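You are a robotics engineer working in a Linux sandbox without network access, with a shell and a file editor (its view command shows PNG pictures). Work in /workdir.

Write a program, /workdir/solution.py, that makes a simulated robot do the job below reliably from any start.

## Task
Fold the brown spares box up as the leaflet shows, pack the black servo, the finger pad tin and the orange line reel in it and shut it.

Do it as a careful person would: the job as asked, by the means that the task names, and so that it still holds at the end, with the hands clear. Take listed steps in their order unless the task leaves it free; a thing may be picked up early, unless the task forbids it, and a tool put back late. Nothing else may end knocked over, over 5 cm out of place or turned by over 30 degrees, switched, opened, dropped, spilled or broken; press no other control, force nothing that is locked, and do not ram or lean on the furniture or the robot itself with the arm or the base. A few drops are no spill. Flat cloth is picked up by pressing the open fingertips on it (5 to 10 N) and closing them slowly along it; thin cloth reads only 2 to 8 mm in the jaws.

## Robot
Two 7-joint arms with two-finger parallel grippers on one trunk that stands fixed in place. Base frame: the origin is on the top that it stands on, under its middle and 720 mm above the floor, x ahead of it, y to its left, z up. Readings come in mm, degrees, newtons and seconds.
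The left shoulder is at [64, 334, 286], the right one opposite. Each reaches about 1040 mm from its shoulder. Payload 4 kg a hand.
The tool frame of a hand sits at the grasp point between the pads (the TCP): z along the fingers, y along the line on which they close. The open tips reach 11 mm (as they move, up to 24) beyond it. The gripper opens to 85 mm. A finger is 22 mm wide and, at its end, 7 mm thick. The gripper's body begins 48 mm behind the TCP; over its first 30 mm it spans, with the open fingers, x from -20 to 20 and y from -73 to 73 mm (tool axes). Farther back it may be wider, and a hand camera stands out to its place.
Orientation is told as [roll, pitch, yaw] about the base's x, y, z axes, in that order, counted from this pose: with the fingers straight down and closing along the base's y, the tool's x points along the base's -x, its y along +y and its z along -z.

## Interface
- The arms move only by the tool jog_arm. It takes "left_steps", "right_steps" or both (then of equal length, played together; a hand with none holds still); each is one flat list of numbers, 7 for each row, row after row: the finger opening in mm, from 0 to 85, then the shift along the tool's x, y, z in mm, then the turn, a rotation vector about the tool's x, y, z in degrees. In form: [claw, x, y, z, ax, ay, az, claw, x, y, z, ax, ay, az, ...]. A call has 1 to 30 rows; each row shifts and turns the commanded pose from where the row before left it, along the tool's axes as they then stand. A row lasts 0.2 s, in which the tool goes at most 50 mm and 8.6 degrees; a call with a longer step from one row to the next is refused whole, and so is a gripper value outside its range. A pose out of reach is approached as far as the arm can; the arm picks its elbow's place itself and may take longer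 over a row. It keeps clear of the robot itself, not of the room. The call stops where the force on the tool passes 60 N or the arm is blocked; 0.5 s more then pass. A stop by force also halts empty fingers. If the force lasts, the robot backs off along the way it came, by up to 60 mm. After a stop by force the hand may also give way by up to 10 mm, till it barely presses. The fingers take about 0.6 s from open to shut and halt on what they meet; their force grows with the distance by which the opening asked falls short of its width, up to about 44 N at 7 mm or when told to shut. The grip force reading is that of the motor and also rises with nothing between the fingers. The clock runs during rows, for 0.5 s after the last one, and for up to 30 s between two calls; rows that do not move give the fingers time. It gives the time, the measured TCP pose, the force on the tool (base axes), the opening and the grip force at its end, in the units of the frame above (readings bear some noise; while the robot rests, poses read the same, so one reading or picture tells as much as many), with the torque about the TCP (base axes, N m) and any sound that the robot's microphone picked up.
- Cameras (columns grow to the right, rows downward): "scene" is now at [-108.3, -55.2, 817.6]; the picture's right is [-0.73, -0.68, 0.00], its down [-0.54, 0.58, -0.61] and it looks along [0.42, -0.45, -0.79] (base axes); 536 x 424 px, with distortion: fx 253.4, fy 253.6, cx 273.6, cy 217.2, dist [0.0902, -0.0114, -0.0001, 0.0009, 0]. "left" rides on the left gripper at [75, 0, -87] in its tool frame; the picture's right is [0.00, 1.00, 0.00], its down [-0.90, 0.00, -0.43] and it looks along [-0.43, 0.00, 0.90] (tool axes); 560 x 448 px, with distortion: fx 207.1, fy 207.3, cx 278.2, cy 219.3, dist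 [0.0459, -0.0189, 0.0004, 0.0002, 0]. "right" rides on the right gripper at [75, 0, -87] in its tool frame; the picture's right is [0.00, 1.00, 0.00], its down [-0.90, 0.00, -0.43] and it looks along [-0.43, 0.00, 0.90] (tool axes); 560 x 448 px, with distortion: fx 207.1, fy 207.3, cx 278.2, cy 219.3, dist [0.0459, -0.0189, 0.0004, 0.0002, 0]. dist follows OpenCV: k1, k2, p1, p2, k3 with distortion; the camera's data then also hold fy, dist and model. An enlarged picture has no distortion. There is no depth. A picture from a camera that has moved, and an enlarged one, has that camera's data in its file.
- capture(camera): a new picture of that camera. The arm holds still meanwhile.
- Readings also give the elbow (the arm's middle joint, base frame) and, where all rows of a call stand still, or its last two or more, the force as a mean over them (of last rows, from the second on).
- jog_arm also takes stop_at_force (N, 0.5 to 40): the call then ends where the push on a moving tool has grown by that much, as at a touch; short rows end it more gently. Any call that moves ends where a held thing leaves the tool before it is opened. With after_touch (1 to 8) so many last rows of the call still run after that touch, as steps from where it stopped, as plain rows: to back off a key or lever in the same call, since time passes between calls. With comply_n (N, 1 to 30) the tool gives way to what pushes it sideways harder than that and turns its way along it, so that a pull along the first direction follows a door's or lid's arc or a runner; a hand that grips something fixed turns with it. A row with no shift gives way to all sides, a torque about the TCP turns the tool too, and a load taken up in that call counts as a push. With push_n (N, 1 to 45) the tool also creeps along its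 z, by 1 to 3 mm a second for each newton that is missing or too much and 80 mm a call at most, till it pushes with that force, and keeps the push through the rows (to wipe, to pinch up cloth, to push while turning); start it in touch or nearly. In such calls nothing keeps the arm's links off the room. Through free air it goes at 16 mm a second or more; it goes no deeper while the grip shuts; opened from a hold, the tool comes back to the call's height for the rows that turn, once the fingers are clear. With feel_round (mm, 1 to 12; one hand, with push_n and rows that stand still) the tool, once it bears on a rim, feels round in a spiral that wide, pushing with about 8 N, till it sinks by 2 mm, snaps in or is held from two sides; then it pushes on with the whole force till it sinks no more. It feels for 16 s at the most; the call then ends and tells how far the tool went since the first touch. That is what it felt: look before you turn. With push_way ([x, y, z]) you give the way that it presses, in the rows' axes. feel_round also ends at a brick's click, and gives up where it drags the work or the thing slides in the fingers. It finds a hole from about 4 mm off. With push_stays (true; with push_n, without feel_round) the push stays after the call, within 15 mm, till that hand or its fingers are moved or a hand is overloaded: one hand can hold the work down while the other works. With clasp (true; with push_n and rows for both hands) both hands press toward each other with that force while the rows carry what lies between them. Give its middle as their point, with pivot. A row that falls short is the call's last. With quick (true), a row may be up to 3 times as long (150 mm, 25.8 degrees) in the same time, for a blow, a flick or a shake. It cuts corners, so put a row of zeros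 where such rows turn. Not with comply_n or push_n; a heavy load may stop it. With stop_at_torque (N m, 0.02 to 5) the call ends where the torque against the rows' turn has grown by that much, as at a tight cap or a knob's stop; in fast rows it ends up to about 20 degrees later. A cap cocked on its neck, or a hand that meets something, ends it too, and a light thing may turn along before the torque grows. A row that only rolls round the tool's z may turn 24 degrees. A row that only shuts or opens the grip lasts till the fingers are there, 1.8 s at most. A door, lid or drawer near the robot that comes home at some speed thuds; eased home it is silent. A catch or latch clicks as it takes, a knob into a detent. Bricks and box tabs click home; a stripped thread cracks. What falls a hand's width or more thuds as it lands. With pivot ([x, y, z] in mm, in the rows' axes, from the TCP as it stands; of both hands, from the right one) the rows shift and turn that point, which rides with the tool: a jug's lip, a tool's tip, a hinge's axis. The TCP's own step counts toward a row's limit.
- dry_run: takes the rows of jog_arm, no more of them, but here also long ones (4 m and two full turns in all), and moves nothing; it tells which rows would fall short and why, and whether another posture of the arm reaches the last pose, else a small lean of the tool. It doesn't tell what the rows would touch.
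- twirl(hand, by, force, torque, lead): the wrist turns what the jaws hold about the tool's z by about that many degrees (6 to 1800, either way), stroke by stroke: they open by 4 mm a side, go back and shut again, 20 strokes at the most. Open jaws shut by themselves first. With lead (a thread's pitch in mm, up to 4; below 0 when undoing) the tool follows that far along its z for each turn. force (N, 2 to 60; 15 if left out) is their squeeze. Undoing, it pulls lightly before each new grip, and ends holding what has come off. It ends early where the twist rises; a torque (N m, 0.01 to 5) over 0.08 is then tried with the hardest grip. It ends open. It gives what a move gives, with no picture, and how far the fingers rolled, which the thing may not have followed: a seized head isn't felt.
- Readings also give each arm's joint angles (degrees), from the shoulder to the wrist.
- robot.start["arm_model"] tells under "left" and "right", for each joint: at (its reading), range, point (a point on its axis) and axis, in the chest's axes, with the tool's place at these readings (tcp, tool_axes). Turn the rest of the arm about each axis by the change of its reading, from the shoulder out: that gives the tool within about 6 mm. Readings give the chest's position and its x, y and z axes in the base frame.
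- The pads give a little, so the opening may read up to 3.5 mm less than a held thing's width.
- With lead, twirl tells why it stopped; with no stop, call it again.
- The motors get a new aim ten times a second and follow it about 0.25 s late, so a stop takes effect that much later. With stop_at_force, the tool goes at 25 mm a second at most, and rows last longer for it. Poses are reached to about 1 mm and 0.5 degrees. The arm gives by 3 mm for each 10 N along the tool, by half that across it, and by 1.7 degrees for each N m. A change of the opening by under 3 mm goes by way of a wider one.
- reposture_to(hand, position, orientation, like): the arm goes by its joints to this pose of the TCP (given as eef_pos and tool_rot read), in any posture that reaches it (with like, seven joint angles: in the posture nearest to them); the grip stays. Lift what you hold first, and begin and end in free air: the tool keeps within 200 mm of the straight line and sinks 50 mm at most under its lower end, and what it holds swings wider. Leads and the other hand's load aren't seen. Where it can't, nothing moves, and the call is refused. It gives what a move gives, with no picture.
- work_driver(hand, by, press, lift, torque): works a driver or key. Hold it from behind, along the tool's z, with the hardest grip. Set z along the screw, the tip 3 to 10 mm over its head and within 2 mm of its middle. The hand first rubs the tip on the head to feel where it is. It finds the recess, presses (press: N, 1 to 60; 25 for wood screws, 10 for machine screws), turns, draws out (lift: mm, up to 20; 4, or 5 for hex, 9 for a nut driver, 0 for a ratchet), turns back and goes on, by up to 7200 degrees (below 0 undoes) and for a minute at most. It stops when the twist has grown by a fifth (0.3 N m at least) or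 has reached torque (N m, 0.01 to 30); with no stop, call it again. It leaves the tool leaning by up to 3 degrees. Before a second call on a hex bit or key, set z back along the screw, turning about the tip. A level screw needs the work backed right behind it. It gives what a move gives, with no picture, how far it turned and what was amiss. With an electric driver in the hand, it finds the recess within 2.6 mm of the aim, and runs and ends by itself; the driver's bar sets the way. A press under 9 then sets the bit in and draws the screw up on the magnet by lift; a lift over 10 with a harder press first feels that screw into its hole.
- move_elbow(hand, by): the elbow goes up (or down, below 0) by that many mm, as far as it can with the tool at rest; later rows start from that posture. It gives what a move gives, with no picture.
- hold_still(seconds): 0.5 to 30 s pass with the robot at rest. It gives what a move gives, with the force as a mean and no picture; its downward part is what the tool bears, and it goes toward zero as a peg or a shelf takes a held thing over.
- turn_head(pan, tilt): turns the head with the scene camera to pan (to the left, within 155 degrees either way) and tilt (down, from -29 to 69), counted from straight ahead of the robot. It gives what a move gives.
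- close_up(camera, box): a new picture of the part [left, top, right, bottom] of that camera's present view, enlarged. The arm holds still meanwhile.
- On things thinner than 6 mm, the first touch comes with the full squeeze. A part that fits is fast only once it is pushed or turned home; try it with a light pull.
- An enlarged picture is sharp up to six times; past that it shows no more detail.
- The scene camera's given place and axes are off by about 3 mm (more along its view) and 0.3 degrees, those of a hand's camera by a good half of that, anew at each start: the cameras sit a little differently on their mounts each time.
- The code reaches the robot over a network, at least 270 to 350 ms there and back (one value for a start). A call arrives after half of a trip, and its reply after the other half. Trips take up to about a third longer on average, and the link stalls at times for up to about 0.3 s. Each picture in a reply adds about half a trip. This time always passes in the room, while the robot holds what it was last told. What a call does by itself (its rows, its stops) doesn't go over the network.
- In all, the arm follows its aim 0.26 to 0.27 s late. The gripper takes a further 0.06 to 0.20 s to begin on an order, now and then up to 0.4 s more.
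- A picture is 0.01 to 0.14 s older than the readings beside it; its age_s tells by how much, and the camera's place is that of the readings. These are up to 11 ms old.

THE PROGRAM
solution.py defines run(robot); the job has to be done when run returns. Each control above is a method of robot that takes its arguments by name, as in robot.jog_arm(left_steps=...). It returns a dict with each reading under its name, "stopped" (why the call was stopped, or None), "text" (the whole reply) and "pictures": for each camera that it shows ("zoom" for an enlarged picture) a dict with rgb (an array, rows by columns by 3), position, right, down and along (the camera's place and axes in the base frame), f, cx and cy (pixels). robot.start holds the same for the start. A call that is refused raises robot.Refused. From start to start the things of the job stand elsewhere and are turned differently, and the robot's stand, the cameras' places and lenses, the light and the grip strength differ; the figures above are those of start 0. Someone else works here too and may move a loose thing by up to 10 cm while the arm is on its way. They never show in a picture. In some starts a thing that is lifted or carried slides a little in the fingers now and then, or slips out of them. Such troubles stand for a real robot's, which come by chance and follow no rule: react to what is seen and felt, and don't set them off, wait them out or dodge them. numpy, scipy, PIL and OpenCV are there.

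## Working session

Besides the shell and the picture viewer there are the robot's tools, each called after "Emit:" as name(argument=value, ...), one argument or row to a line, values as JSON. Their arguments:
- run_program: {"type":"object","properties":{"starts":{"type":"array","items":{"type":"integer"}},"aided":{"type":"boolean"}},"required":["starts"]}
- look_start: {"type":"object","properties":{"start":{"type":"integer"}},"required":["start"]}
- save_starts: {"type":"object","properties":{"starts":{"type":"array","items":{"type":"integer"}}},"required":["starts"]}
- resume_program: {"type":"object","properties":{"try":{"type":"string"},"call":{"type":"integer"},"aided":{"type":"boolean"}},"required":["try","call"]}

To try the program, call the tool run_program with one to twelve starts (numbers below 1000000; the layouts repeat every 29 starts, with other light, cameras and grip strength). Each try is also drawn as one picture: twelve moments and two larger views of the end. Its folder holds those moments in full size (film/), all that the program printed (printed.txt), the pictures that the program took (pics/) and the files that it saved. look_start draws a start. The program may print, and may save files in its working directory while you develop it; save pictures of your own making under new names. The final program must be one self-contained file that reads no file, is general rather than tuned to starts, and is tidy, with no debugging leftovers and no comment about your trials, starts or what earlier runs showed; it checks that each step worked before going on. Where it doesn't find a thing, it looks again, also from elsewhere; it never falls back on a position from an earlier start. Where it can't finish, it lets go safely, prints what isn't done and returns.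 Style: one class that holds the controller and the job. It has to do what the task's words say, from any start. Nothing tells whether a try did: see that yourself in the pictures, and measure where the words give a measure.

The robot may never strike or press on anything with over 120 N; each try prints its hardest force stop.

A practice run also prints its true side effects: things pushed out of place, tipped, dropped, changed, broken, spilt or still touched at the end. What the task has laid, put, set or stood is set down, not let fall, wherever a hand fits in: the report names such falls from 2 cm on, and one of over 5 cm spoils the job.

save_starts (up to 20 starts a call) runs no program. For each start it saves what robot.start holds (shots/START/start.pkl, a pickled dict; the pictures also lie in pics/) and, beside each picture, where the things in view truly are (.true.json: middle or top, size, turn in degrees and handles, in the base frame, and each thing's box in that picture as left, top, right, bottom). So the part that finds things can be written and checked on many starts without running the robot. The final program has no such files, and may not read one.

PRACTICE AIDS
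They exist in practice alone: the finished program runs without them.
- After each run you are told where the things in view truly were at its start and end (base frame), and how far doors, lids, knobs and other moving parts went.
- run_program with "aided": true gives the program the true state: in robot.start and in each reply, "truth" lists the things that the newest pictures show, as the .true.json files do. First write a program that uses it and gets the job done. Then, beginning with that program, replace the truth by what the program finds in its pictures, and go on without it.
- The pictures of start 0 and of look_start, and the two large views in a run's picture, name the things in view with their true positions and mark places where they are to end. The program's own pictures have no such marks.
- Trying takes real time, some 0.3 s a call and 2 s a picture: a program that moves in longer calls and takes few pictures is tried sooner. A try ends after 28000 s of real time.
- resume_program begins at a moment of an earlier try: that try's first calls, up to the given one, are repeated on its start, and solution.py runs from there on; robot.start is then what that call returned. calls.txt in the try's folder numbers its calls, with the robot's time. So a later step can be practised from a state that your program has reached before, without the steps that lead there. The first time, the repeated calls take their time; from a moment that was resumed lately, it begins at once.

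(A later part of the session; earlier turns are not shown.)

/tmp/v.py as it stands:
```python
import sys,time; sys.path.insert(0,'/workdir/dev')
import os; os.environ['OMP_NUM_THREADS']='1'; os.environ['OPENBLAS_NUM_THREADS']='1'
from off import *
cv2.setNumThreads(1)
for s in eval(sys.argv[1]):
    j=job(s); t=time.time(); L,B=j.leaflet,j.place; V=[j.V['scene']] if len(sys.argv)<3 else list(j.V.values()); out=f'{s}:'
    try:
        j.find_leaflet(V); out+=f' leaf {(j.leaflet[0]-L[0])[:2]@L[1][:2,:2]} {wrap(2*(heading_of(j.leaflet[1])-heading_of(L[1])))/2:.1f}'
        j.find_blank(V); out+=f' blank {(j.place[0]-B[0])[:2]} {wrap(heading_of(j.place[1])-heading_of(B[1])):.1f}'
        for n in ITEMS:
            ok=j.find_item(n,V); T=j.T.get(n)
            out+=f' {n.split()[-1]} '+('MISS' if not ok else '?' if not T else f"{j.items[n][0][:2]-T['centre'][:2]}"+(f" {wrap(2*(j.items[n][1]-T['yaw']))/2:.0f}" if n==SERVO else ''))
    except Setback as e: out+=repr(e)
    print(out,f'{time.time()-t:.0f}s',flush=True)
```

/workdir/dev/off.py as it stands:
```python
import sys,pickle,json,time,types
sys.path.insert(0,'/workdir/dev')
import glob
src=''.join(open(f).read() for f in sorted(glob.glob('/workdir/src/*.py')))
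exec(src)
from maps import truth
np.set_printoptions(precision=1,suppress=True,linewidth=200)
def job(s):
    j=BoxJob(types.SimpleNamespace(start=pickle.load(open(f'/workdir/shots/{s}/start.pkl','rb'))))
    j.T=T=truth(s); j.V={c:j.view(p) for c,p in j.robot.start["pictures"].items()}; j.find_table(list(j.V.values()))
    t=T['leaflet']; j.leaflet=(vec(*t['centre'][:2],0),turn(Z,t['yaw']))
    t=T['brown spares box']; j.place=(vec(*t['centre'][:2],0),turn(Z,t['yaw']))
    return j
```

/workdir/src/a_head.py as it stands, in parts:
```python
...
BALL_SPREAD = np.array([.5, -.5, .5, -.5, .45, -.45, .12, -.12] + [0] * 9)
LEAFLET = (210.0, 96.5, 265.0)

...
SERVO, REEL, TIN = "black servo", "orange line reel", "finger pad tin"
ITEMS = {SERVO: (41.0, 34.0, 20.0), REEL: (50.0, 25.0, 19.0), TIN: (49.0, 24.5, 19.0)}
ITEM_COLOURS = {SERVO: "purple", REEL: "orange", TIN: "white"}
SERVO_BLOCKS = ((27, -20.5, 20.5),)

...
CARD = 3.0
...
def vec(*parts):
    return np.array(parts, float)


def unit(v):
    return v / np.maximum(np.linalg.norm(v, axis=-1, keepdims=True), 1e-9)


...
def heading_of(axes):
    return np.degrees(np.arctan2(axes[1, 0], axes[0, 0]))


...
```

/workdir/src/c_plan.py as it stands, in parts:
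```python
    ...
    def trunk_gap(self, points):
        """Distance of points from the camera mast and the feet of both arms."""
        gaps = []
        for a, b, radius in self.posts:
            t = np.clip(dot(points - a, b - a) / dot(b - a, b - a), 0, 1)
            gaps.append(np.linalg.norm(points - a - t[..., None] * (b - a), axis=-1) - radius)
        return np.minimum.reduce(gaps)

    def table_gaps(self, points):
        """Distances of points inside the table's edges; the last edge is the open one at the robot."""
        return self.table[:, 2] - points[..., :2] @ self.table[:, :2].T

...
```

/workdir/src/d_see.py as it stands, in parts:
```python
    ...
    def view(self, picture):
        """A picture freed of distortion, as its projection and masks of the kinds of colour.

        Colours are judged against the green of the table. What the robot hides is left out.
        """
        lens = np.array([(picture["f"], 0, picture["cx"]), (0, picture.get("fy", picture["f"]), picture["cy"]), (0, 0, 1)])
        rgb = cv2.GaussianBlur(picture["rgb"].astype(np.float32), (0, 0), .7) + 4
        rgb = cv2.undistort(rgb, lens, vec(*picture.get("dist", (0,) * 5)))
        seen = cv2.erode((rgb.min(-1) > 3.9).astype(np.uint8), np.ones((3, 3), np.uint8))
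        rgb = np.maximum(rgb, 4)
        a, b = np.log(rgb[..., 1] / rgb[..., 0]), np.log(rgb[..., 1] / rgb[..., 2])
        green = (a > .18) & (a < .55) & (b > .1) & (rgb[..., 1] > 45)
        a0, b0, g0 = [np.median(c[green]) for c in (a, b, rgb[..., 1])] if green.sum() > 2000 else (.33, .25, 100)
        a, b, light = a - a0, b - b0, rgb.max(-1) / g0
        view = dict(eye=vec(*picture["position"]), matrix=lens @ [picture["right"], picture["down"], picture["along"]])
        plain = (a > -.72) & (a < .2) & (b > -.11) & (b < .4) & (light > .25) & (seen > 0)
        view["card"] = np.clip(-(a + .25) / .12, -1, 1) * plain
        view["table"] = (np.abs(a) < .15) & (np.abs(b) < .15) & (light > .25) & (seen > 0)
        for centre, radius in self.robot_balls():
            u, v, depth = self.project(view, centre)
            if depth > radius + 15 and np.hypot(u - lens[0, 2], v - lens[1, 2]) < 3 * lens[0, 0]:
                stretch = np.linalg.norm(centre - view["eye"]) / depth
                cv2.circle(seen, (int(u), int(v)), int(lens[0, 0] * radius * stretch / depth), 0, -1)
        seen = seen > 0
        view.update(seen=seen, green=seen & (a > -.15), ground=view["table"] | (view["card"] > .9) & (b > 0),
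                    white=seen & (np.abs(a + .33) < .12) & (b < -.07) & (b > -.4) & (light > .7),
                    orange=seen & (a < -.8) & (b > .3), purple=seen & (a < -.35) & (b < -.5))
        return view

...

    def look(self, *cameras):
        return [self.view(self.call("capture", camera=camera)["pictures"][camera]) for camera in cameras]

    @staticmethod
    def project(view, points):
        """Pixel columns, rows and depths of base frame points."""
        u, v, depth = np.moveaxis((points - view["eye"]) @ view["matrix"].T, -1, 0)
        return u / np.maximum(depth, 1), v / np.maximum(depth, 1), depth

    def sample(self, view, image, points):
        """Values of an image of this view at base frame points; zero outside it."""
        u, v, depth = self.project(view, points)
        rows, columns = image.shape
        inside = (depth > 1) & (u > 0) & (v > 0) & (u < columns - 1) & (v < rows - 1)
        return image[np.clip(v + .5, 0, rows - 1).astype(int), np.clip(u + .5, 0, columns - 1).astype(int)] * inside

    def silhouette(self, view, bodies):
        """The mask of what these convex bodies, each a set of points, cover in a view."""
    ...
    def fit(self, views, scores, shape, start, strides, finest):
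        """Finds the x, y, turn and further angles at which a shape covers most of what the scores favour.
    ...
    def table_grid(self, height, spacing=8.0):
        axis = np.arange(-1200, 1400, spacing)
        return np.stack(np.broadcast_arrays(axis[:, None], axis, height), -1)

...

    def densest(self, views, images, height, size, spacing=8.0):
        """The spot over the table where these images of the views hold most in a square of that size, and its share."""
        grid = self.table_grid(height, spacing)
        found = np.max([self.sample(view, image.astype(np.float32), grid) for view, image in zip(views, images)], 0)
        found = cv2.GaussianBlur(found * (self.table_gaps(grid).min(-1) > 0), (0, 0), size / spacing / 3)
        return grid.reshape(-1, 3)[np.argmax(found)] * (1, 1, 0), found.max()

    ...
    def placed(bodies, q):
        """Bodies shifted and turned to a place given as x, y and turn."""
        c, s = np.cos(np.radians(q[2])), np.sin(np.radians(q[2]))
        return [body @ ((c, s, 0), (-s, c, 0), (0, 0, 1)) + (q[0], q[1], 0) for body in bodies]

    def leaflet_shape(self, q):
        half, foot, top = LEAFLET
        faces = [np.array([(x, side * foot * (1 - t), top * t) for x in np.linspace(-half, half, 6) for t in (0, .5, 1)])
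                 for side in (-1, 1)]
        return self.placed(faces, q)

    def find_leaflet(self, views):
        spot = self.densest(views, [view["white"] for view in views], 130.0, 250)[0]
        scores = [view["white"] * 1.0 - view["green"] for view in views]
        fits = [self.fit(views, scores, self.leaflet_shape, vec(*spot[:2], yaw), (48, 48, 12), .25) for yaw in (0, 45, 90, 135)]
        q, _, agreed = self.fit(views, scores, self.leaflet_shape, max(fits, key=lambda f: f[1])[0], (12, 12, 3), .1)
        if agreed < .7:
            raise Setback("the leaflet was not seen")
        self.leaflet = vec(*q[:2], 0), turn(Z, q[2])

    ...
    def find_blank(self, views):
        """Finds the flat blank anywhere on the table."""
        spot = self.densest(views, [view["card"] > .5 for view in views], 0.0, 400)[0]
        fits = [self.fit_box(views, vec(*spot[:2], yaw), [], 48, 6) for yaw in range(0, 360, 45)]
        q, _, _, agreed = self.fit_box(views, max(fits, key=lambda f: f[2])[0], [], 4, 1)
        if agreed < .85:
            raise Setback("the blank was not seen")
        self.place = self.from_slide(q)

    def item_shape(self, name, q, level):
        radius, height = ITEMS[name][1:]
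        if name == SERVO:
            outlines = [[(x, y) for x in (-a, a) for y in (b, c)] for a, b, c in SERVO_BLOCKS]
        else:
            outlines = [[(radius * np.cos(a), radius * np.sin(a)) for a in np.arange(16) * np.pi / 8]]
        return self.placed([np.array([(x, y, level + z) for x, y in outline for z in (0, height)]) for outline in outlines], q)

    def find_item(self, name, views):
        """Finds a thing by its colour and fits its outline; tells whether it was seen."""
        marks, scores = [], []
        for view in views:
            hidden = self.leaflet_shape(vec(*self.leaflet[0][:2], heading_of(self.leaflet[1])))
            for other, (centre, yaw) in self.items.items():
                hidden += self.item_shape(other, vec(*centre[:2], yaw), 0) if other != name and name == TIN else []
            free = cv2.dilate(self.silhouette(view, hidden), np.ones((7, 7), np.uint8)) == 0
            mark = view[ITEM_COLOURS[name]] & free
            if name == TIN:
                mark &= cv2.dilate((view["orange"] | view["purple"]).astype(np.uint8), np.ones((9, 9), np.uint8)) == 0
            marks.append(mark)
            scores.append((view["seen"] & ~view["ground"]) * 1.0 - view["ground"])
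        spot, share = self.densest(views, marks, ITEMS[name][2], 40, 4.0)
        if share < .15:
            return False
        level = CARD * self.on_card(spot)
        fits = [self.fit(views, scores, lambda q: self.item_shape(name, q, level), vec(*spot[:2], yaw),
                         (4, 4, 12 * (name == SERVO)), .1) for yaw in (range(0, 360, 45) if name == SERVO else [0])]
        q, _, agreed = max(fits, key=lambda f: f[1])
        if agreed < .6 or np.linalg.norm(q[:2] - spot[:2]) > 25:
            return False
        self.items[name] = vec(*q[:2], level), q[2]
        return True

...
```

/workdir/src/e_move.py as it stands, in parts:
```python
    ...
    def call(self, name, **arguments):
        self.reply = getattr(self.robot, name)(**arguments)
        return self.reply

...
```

```bash
cd /workdir; python - <<'E'
p='src/d_see.py'; s=open(p).read()
a=s.index('    def leaflet_shape('); b=s.index('    def find_leaflet(')
s=s[:a]+'''    def leaflet_shape(self, q):
        half, foot, lean, top = LEAFLET
        faces = [np.array([(x, side * foot * (1 - t) + lean * t, top * t) for x in np.linspace(-half, half, 6) for t in (0, .5, 1)])
                 for side in (-1, 1)]
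        return self.placed(faces, q)

'''+s[b:]
s=s.replace("for yaw in (0, 45, 90, 135)]","for yaw in range(0, 360, 45)]")
s=s.replace('''ground=view["table"] | (view["card"] > .9) & (b > 0),
                    white=seen & (np.abs(a + .33) < .12) & (b < -.07) & (b > -.4) & (light > .7),
                    orange=seen & (a < -.8) & (b > .3), purple=seen & (a < -.35) & (b < -.5))''','''ground=view["table"] | (view["card"] > .9) & (b > 0) & (a > -.62),
                    white=seen & (np.abs(a + .32) < .12) & (b < -.06) & (b > -.35) & (light > .7),
                    orange=seen * (b > -.05) * np.clip(-(a + .56) / .1, 0, 1), purple=seen & (a < -.3) & (b < -.42))''')
a=s.index('    def find_item(');
s=s[:a]+'''    def spot_item(self, name, views):
        """Finds a thing roughly, by its colour; tells whether it was seen."""
        marks = []
        for view in views:
            hidden = self.silhouette(view, self.leaflet_shape(vec(*self.leaflet[0][:2], heading_of(self.leaflet[1]))))
            mark = view[ITEM_COLOURS[name]] * (cv2.dilate(hidden, np.ones((9, 9), np.uint8)) == 0)
            marks.append(mark - 3.0 * (view["orange"] + view["purple"]) * (name == TIN))
        spot, share = self.densest(views, marks, ITEMS[name][2], 45, 4.0)
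        if share > .12:
            self.items[name] = spot + CARD * self.on_card(spot) * Z, self.items.get(name, (None, 0.0))[1]
        return share > .12

    def find_item(self, name, views):
        """Finds a thing in close views and fits its outline; tells whether it was seen."""
        if not self.spot_item(name, views):
            return False
        spot = self.items[name][0]
        scores = [(view["seen"] & ~view["ground"]) * 1.0 - view["ground"] for view in views]
        fits = [self.fit(views, scores, lambda q: self.item_shape(name, q, spot[2]), vec(*spot[:2], yaw),
                         (4, 4, 12 * (name == SERVO)), .1) for yaw in (range(0, 360, 45) if name == SERVO else [0])]
        q, _, agreed = max(fits, key=lambda f: f[1])
        if agreed > .6 and np.linalg.norm(q[:2] - spot[:2]) < 15:
            self.items[name] = vec(*q[:2], spot[2]), q[2]
        return True

    def on_card(self, spot):
        x, y, _ = (spot - self.place[0]) @ self.place[1]
        return abs(x) < 92 and -97 < y < 329
'''
s=s.replace('''        found = np.max([self.sample(view, image.astype(np.float32), grid) for view, image in zip(views, images)], 0)
''','''        found = [self.sample(view, image.astype(np.float32), grid) for view, image in zip(views, images)]
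        found = np.max(found, 0).clip(0) + np.min(found, 0).clip(None, 0)
''')
open(p,'w').write(s)
p='src/a_head.py'; s=open(p).read()
s=s.replace("LEAFLET = (210.0, 96.5, 265.0)","\n# The leaflet stands as an A: half its length, half its foot, how far its ridge is set back, and its height.\nLEAFLET = (210.0, 96.5, 45.0, 265.0)")
s=s.replace("SERVO_BLOCKS = ((27, -20.5, 20.5),)","SERVO_BLOCKS = ((20, -18.5, 18.5), (27, 8, 10.5))")
open(p,'w').write(s)
p='src/c_plan.py'; s=open(p).read()
s=s.replace('''        half, foot, top = LEAFLET
        local = (points - self.leaflet[0]) @ self.leaflet[1]
        y, z = np.abs(local[..., 1]), local[..., 2]
        slope = np.hypot(foot, top)
''','''        half, foot, lean, top = LEAFLET
        local = (points - self.leaflet[0]) @ self.leaflet[1]
        y, z = np.abs(local[..., 1] - lean), local[..., 2]
        foot = np.where(local[..., 1] < lean, foot + lean, foot - lean)
        slope = np.hypot(foot, top)
''')
open(p,'w').write(s)
E
sed -i 's/ok=j.find_item(n,V)/ok=j.spot_item(n,V)/' /tmp/v.py
(python /tmp/v.py "range(0,29,2)" > /tmp/o1 2>&1 &  python /tmp/v.py "range(1,29,2)" > /tmp/o2 2>&1; wait); cat /tmp/o1 /tmp/o2
```

```text
0: leaf [2.9 1.4] -1.8 blank [ 5.7 -6.8] 0.5 servo [-1. -9.] 32 reel [-12.   2.] tin [ 6. -4.] 5s
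2: leaf [-10.9   1.8] -1.0 blank [-2.9  4.2] 1.0 servo [ 0. -1.] -34 reel [-21.   3.] tin [-6.  5.] 4s
4: leaf [-9.8 -0.6] -2.4 blank [-6.1 -4. ] -0.2 servo [-15.   2.] -77 reel [-23.  11.] tin [-10.   2.] 3s
6: leaf [-2.1  9.6] -2.0 blank [4.7 6.4] 0.8 servo [-5. 11.] 80 reel [-12.  20.] tin [ 0. 13.] 4s
8: leaf [ 4.8 -3.3] 0.0 blank [-2.2 -4.6] 1.2 servo [-2. -6.] 17 reel [-15.   2.] tin [-5. -2.] 4s
10: leaf [-2.   6.2] -0.2 blank [ 5.1 -2.6] 0.8 servo MISS reel [-8.  9.] tin [3. 0.] 4s
12: leaf [-6.9  4.5] -1.6 blank [-4.8  5.4] 0.2 servo MISS reel [-16.  18.] tin [-7. 10.] 5s
14: leaf [3.7 6. ] -0.8 blank [ 5.7 -5.9] 0.5 servo MISS reel [-7. -1.] tin [-617.  522.] 3s
16: leaf [5.1 0.6] -0.2 blank [-2.9 -3. ] 0.2 servo [-9. -1.] -67 reel [-18.   9.] tin [-4. -4.] 3s
18: leaf [8.7 9. ] -0.9 blank [13.9 -4.4] 0.8 servo [21. -1.] 78 reel [3. 8.] tin [-619.  441.] 4s
20: leaf [-2.7  6.4] 0.5 blank [1.2 2.4] -0.2 servo [ 7. -2.] -54 reel [-13.  11.] tin [1. 3.] 4s
22: leaf [-4.3 15.3] -1.5 blank [6.4 7.7] 0.0 servo [6. 7.] -22 reel [-7. 10.] tin [ 4. 10.] 3s
24: leaf [-8.7  6.2] -0.2 blank [-3.1  5.2] 0.0 servo [4. 8.] -70 reel [-15.  20.] tin [-4.  7.] 5s
26: leaf [0.4 6.7] -2.2 blank [ 2.2 -2.4] 0.5 servo [-4. -7.] 48 reel [-6.  3.] tin [ 87. 652.] 4s
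28: leaf [-6.4  5.6] -0.9 blank [-1.7  2.8] 0.2 servo [-4. 13.] -14 reel [-17.  15.] tin [ 4. 18.] 4s
1: leaf [-4.9 -3.2] 0.5 blank [-1.5  2.6] -0.2 servo [-3.  9.] -28 reel [-16.  13.] tin [0. 8.] 5s
3: leaf [-5.   5.5] 1.1 blank [1.  5.3] 0.2 servo [ 3. 10.] 15 reel [-15.   4.] tin [-1.  6.] 5s
5: leaf [ 2.8 -3.8] -0.2 blank [-3.2  0.8] -0.2 servo [3. 5.] 85 reel [-19.   5.] tin [-4.  4.] 5s
7: leaf [2.3 8.4] -0.8 blank [ 5.6 -0.1] 0.0 servo [10.  7.] 56 reel [-6. 13.] tin [3. 1.] 3s
9: leaf [ 2.5 -0.4] 0.4 blank [-3.4 -3.8] -0.2 servo [-1. -4.] -74 reel [-19.  -2.] tin [-7.  0.] 5s
11: leaf [-3.1 -3.3] -1.0 blank [-3.1 -6. ] 0.5 servo [-6. -8.] 30 reel [-18.   4.] tin [-1. -1.] 5s
13: leaf [-4.   1.5] 0.0 blank [-1.7  3.6] 0.0 servo [-4.  3.] 23 reel [-18.  11.] tin [-3.  5.] 4s
15: leaf [-1.4  2.8] -0.8 blank [ 4.1 -1. ] -0.2 servo [4. 2.] 44 reel [-15.   8.] tin [1. 3.] 5s
17: leaf [-2.4  4.1] -0.1 blank [3.2 3.8] 0.2 servo [-3.  2.] 64 reel [-14.   6.] tin [0. 2.] 4s
19: leaf [-8.4  5.5] -0.4 blank [-4.7  7.1] 1.5 servo [-10.  15.] -72 reel [-3. 28.] tin [-4.  9.] 4s
21: leaf [2.1 0.7] -0.2 blank [-0.9 -1.6] 0.2 servo [-4.  4.] -21 reel [-17.   2.] tin [-1. -1.] 3s
23: leaf [ 5.9 -4. ] -0.6 blank [-5.9 -5. ] 0.2 servo [-2.  1.] 67 reel [-21.  -1.] tin [-12.   0.] 4s
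25: leaf [-2.6 22. ] -0.2 blank [9.3 0. ] 0.5 servo [ 9. -8.] 11 reel [17. 19.] tin [ 5. 15.] 3s
27: leaf [-0.   9.2] -1.1 blank [3.7 0.5] 0.8 servo MISS reel [-10.  10.] tin [-207.  630.] 3s
```

```bash
cd /workdir; python - <<'E'
p='src/d_see.py'; s=open(p).read()
# restrict card scores to the table, outside the leaflet
s=s.replace('''    def look(self, *cameras):
        return [self.view(self.call("capture", camera=camera)["pictures"][camera]) for camera in cameras]
''','''    def look(self, *cameras):
        views = [self.view(self.call("capture", camera=camera)["pictures"][camera]) for camera in cameras]
        return [self.crop(view) for view in views] if self.leaflet else views

    def crop(self, view):
        """Leaves out of a view what lies beyond the table's walls, and the leaflet."""
        grid = self.table_grid(0.0, 40.0)
        top = self.silhouette(view, [grid[(self.table_gaps(grid) + (0, 0, 0, 60)).min(-1) > 5]])
        leaflet = np.concatenate(self.leaflet_shape(vec(*self.leaflet[0][:2], heading_of(self.leaflet[1]))))
        middle = leaflet.mean(0)
        free = top > self.silhouette(view, [leaflet + 22 * unit(leaflet - middle)])
        return {key: value * free if np.shape(value) == free.shape else value for key, value in view.items()}
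''')
s=s.replace('''        marks = []
        for view in views:
            hidden = self.silhouette(view, self.leaflet_shape(vec(*self.leaflet[0][:2], heading_of(self.leaflet[1]))))
            mark = view[ITEM_COLOURS[name]] * (cv2.dilate(hidden, np.ones((9, 9), np.uint8)) == 0)
            marks.append(mark - 3.0 * (view["orange"] + view["purple"]) * (name == TIN))
        spot, share = self.densest(views, marks, ITEMS[name][2], 45, 4.0)
        if share > .12:
            self.items[name] = spot + CARD * self.on_card(spot) * Z, self.items.get(name, (None, 0.0))[1]
        return share > .12
''','''        colour, enough = ITEM_COLOURS[name]
        marks = [view[colour] - 3.0 * (view["orange"] + view["purple"]) * (name == TIN) for view in views]
        spot, share = self.densest(views, marks, ITEMS[name][2], 45, 4.0)
        if share > enough:
            self.items[name] = spot + CARD * self.on_card(spot) * Z, self.items.get(name, (None, 0.0))[1]
        return share > enough
''')
s=s.replace('''found * (self.table_gaps(grid).min(-1) > 0), (0, 0)''','''found * (self.table_gaps(grid).min(-1) > 0) * (self.trunk_gap(grid * (1, 1, 0)) > 20), (0, 0)''')
s=s.replace('''    def densest(self, views, images, height, size, spacing=8.0):
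        """The spot over the table where these images of the views hold most in a square of that size, and its share."""
        grid = self.table_grid(height, spacing)
''','''    def densest(self, views, images, height, size, spacing=8.0):
        """The spot over the table around which these images of the views hold most, and their share there."""
        grid = self.table_grid(height, spacing)
''')
s=s.replace("        axis = np.arange(-1200, 1400, spacing)\n        return np.stack(np.broadcast_arrays(axis[:, None], axis, height), -1)","        return np.stack(np.broadcast_arrays(np.arange(-500, 1250, spacing)[:, None], np.arange(-1150, 1150, spacing), height), -1)")
open(p,'w').write(s)
p='src/a_head.py'; s=open(p).read()
s=s.replace('''{SERVO: "purple", REEL: "orange", TIN: "white"}''','''{SERVO: ("purple", .12), REEL: ("orange", .12), TIN: ("white", .3)}''')
open(p,'w').write(s)
p='/tmp/v.py'; s=open(p).read()
s=s.replace("        j.find_blank(V)","        V=[j.crop(v) for v in V]; j.find_blank(V)")
open(p,'w').write(s)
E
(python /tmp/v.py "range(0,29,2)" 1 > /tmp/o1 2>&1 &  python /tmp/v.py "range(1,29,2)" 1 > /tmp/o2 2>&1; wait); cat /tmp/o1 /tmp/o2
```

```text
0: leaf [-0.  -0.7] -0.6 blank [ 1.7 -1.5] 0.8 servo [  3. -11.] 32 reel [-12.   0.] tin [ 6. -6.] 12s
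2: leaf [ 1.3 -3.1] 0.1 blank [-3.7 -1.7] 0.5 servo [ 0. -3.] -34 reel [-17.   1.] tin [-2.  3.] 9s
4: leaf [-6.7  0.9] -2.0 blank [ 0.3 -2.5] 0.8 servo [-15.   0.] -77 reel [-19.  13.] tin [-10.   0.] 13s
6: leaf [-3.3  7.2] -2.4 blank [-0.5  3.7] 0.2 servo [-9.  9.] 80 reel [-16.  18.] tin [0. 7.] 9s
8: leaf [ 2.3 -3.1] 0.8 blank [-1.   0.3] 0.8 servo [-6. -4.] 17 reel [-7. 12.] tin [-5.  0.] 8s
10: leaf [-0.2  2.1] -0.6 blank [-1.9  0.4] 0.8 servo [-6.  3.] -70 reel [-12.  11.] tin [ 3. -2.] 10s
12: leaf [2.  5.2] -0.9 blank [-0.1  1.3] -0.5 servo MISS reel [-12.  16.] tin [-3.  4.] 13s
14: leaf [3.  1.5] 0.4 blank [ 0.7 -0.9] 0.5 servo [-1.  5.] -18 reel [-15.   5.] tin [-1.  0.] 12s
16: leaf [8.1 8.5] 2.0 blank [ 2.7 -1. ] 0.0 servo [-9.  1.] -67 reel [ 10. -13.] tin [ 0. -2.] 13s
18: leaf [ 1.8 -3.2] -0.5 blank [-1.8 -1.7] 0.2 servo [21. -3.] 78 reel [-9.  2.] tin [13. -1.] 11s
20: leaf [ 1. -1.] 0.5 blank [-1.4  0.5] 0.0 servo [ 7. -4.] -54 reel [-5. 17.] tin [-3.  1.] 11s
22: leaf [-3.   2.7] -2.2 blank [ 1.7 -1.6] -1.0 servo [6. 1.] -22 reel [-7.  8.] tin [0. 4.] 14s
24: leaf [-3.1  2.5] -0.2 blank [-1.5  0.6] -0.5 servo [4. 2.] -70 reel [-11.  14.] tin [-4.  1.] 14s
26: leaf [3.5 7.1] -2.2 blank [-2.  -1.7] 0.2 servo [-4. -9.] 48 reel [-6. 13.] tin MISS 13s
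28: leaf [0.8 3.2] -0.5 blank [0.3 0.8] 0.2 servo [-4. 11.] -14 reel [-9. 17.] tin [0. 4.] 13s
1: leaf [-0.5 -0.5] 0.5 blank [-0.9 -0.5] -0.5 servo [-3. 11.] -28 reel [  4. -13.] tin [0. 6.] 8s
3: leaf [-0.  -1.5] 0.0 blank [-1.7 -1.7] 0.5 servo [3. 8.] 15 reel [-7.  6.] tin [3. 0.] 7s
5: leaf [ 0.5 -0.5] -0.6 blank [-0.2 -0.2] -0.2 servo [3. 7.] 85 reel [-3. -9.] tin [-4.  2.] 9s
7: leaf [0.2 1.8] -1.1 blank [1.9 0.1] 0.2 servo [10.  5.] 56 reel [-6. 11.] tin [3. 3.] 12s
9: leaf [ 1.5 -0.4] 0.0 blank [ 0.6 -1.8] -0.2 servo [ 3. -2.] -74 reel [-11.   0.] tin [-3.  2.] 11s
11: leaf [-2.5 -0.9] -0.6 blank [-0.8 -1.8] 0.8 servo [-6. -6.] 30 reel [-14.  10.] tin [-1.  1.] 12s
13: leaf [ 2.  -0.5] 0.4 blank [-1.3  0.5] 0.2 servo [-4.  1.] 23 reel [-10.   9.] tin [-3.  7.] 10s
15: leaf [ 1.4 -0.7] 0.0 blank [ 1.1 -1. ] -0.2 servo [4. 0.] 44 reel [-11.  14.] tin [1. 1.] 13s
17: leaf [-0.1 -2. ] -0.1 blank [-3.1 -1. ] 0.8 servo [-3.  4.] 64 reel [-6.  4.] tin [0. 4.] 12s
19: leaf [-1.  -0.5] 0.0 blank [-2.1 -0.8] 0.2 servo [-10.   9.] -72 reel [-3. 22.] tin [-4.  7.] 9s
21: leaf [ 1.7 -2.2] -0.6 blank [-1.9 -2.6] 0.2 servo [-4.  2.] -21 reel [-9.  8.] tin [-1. -3.] 12s
23: leaf [ 4.7 -1.6] 0.5 blank [-1.9 -5. ] 0.2 servo [ 2. -1.] 67 reel [-17.  -3.] tin [-4. -2.] 11s
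25: leaf [-1.8  9. ] 0.1 blank [9.3 0. ] 0.5 servo [ 9. -6.] 11 reel [13. 13.] tin [ 9. 13.] 11s
27: leaf [4.6 1.8] -0.8 blank [ 1.7 -0.5] 0.8 servo [2. 9.] 20 reel [-10.   4.] tin [-3.  0.] 15s
```

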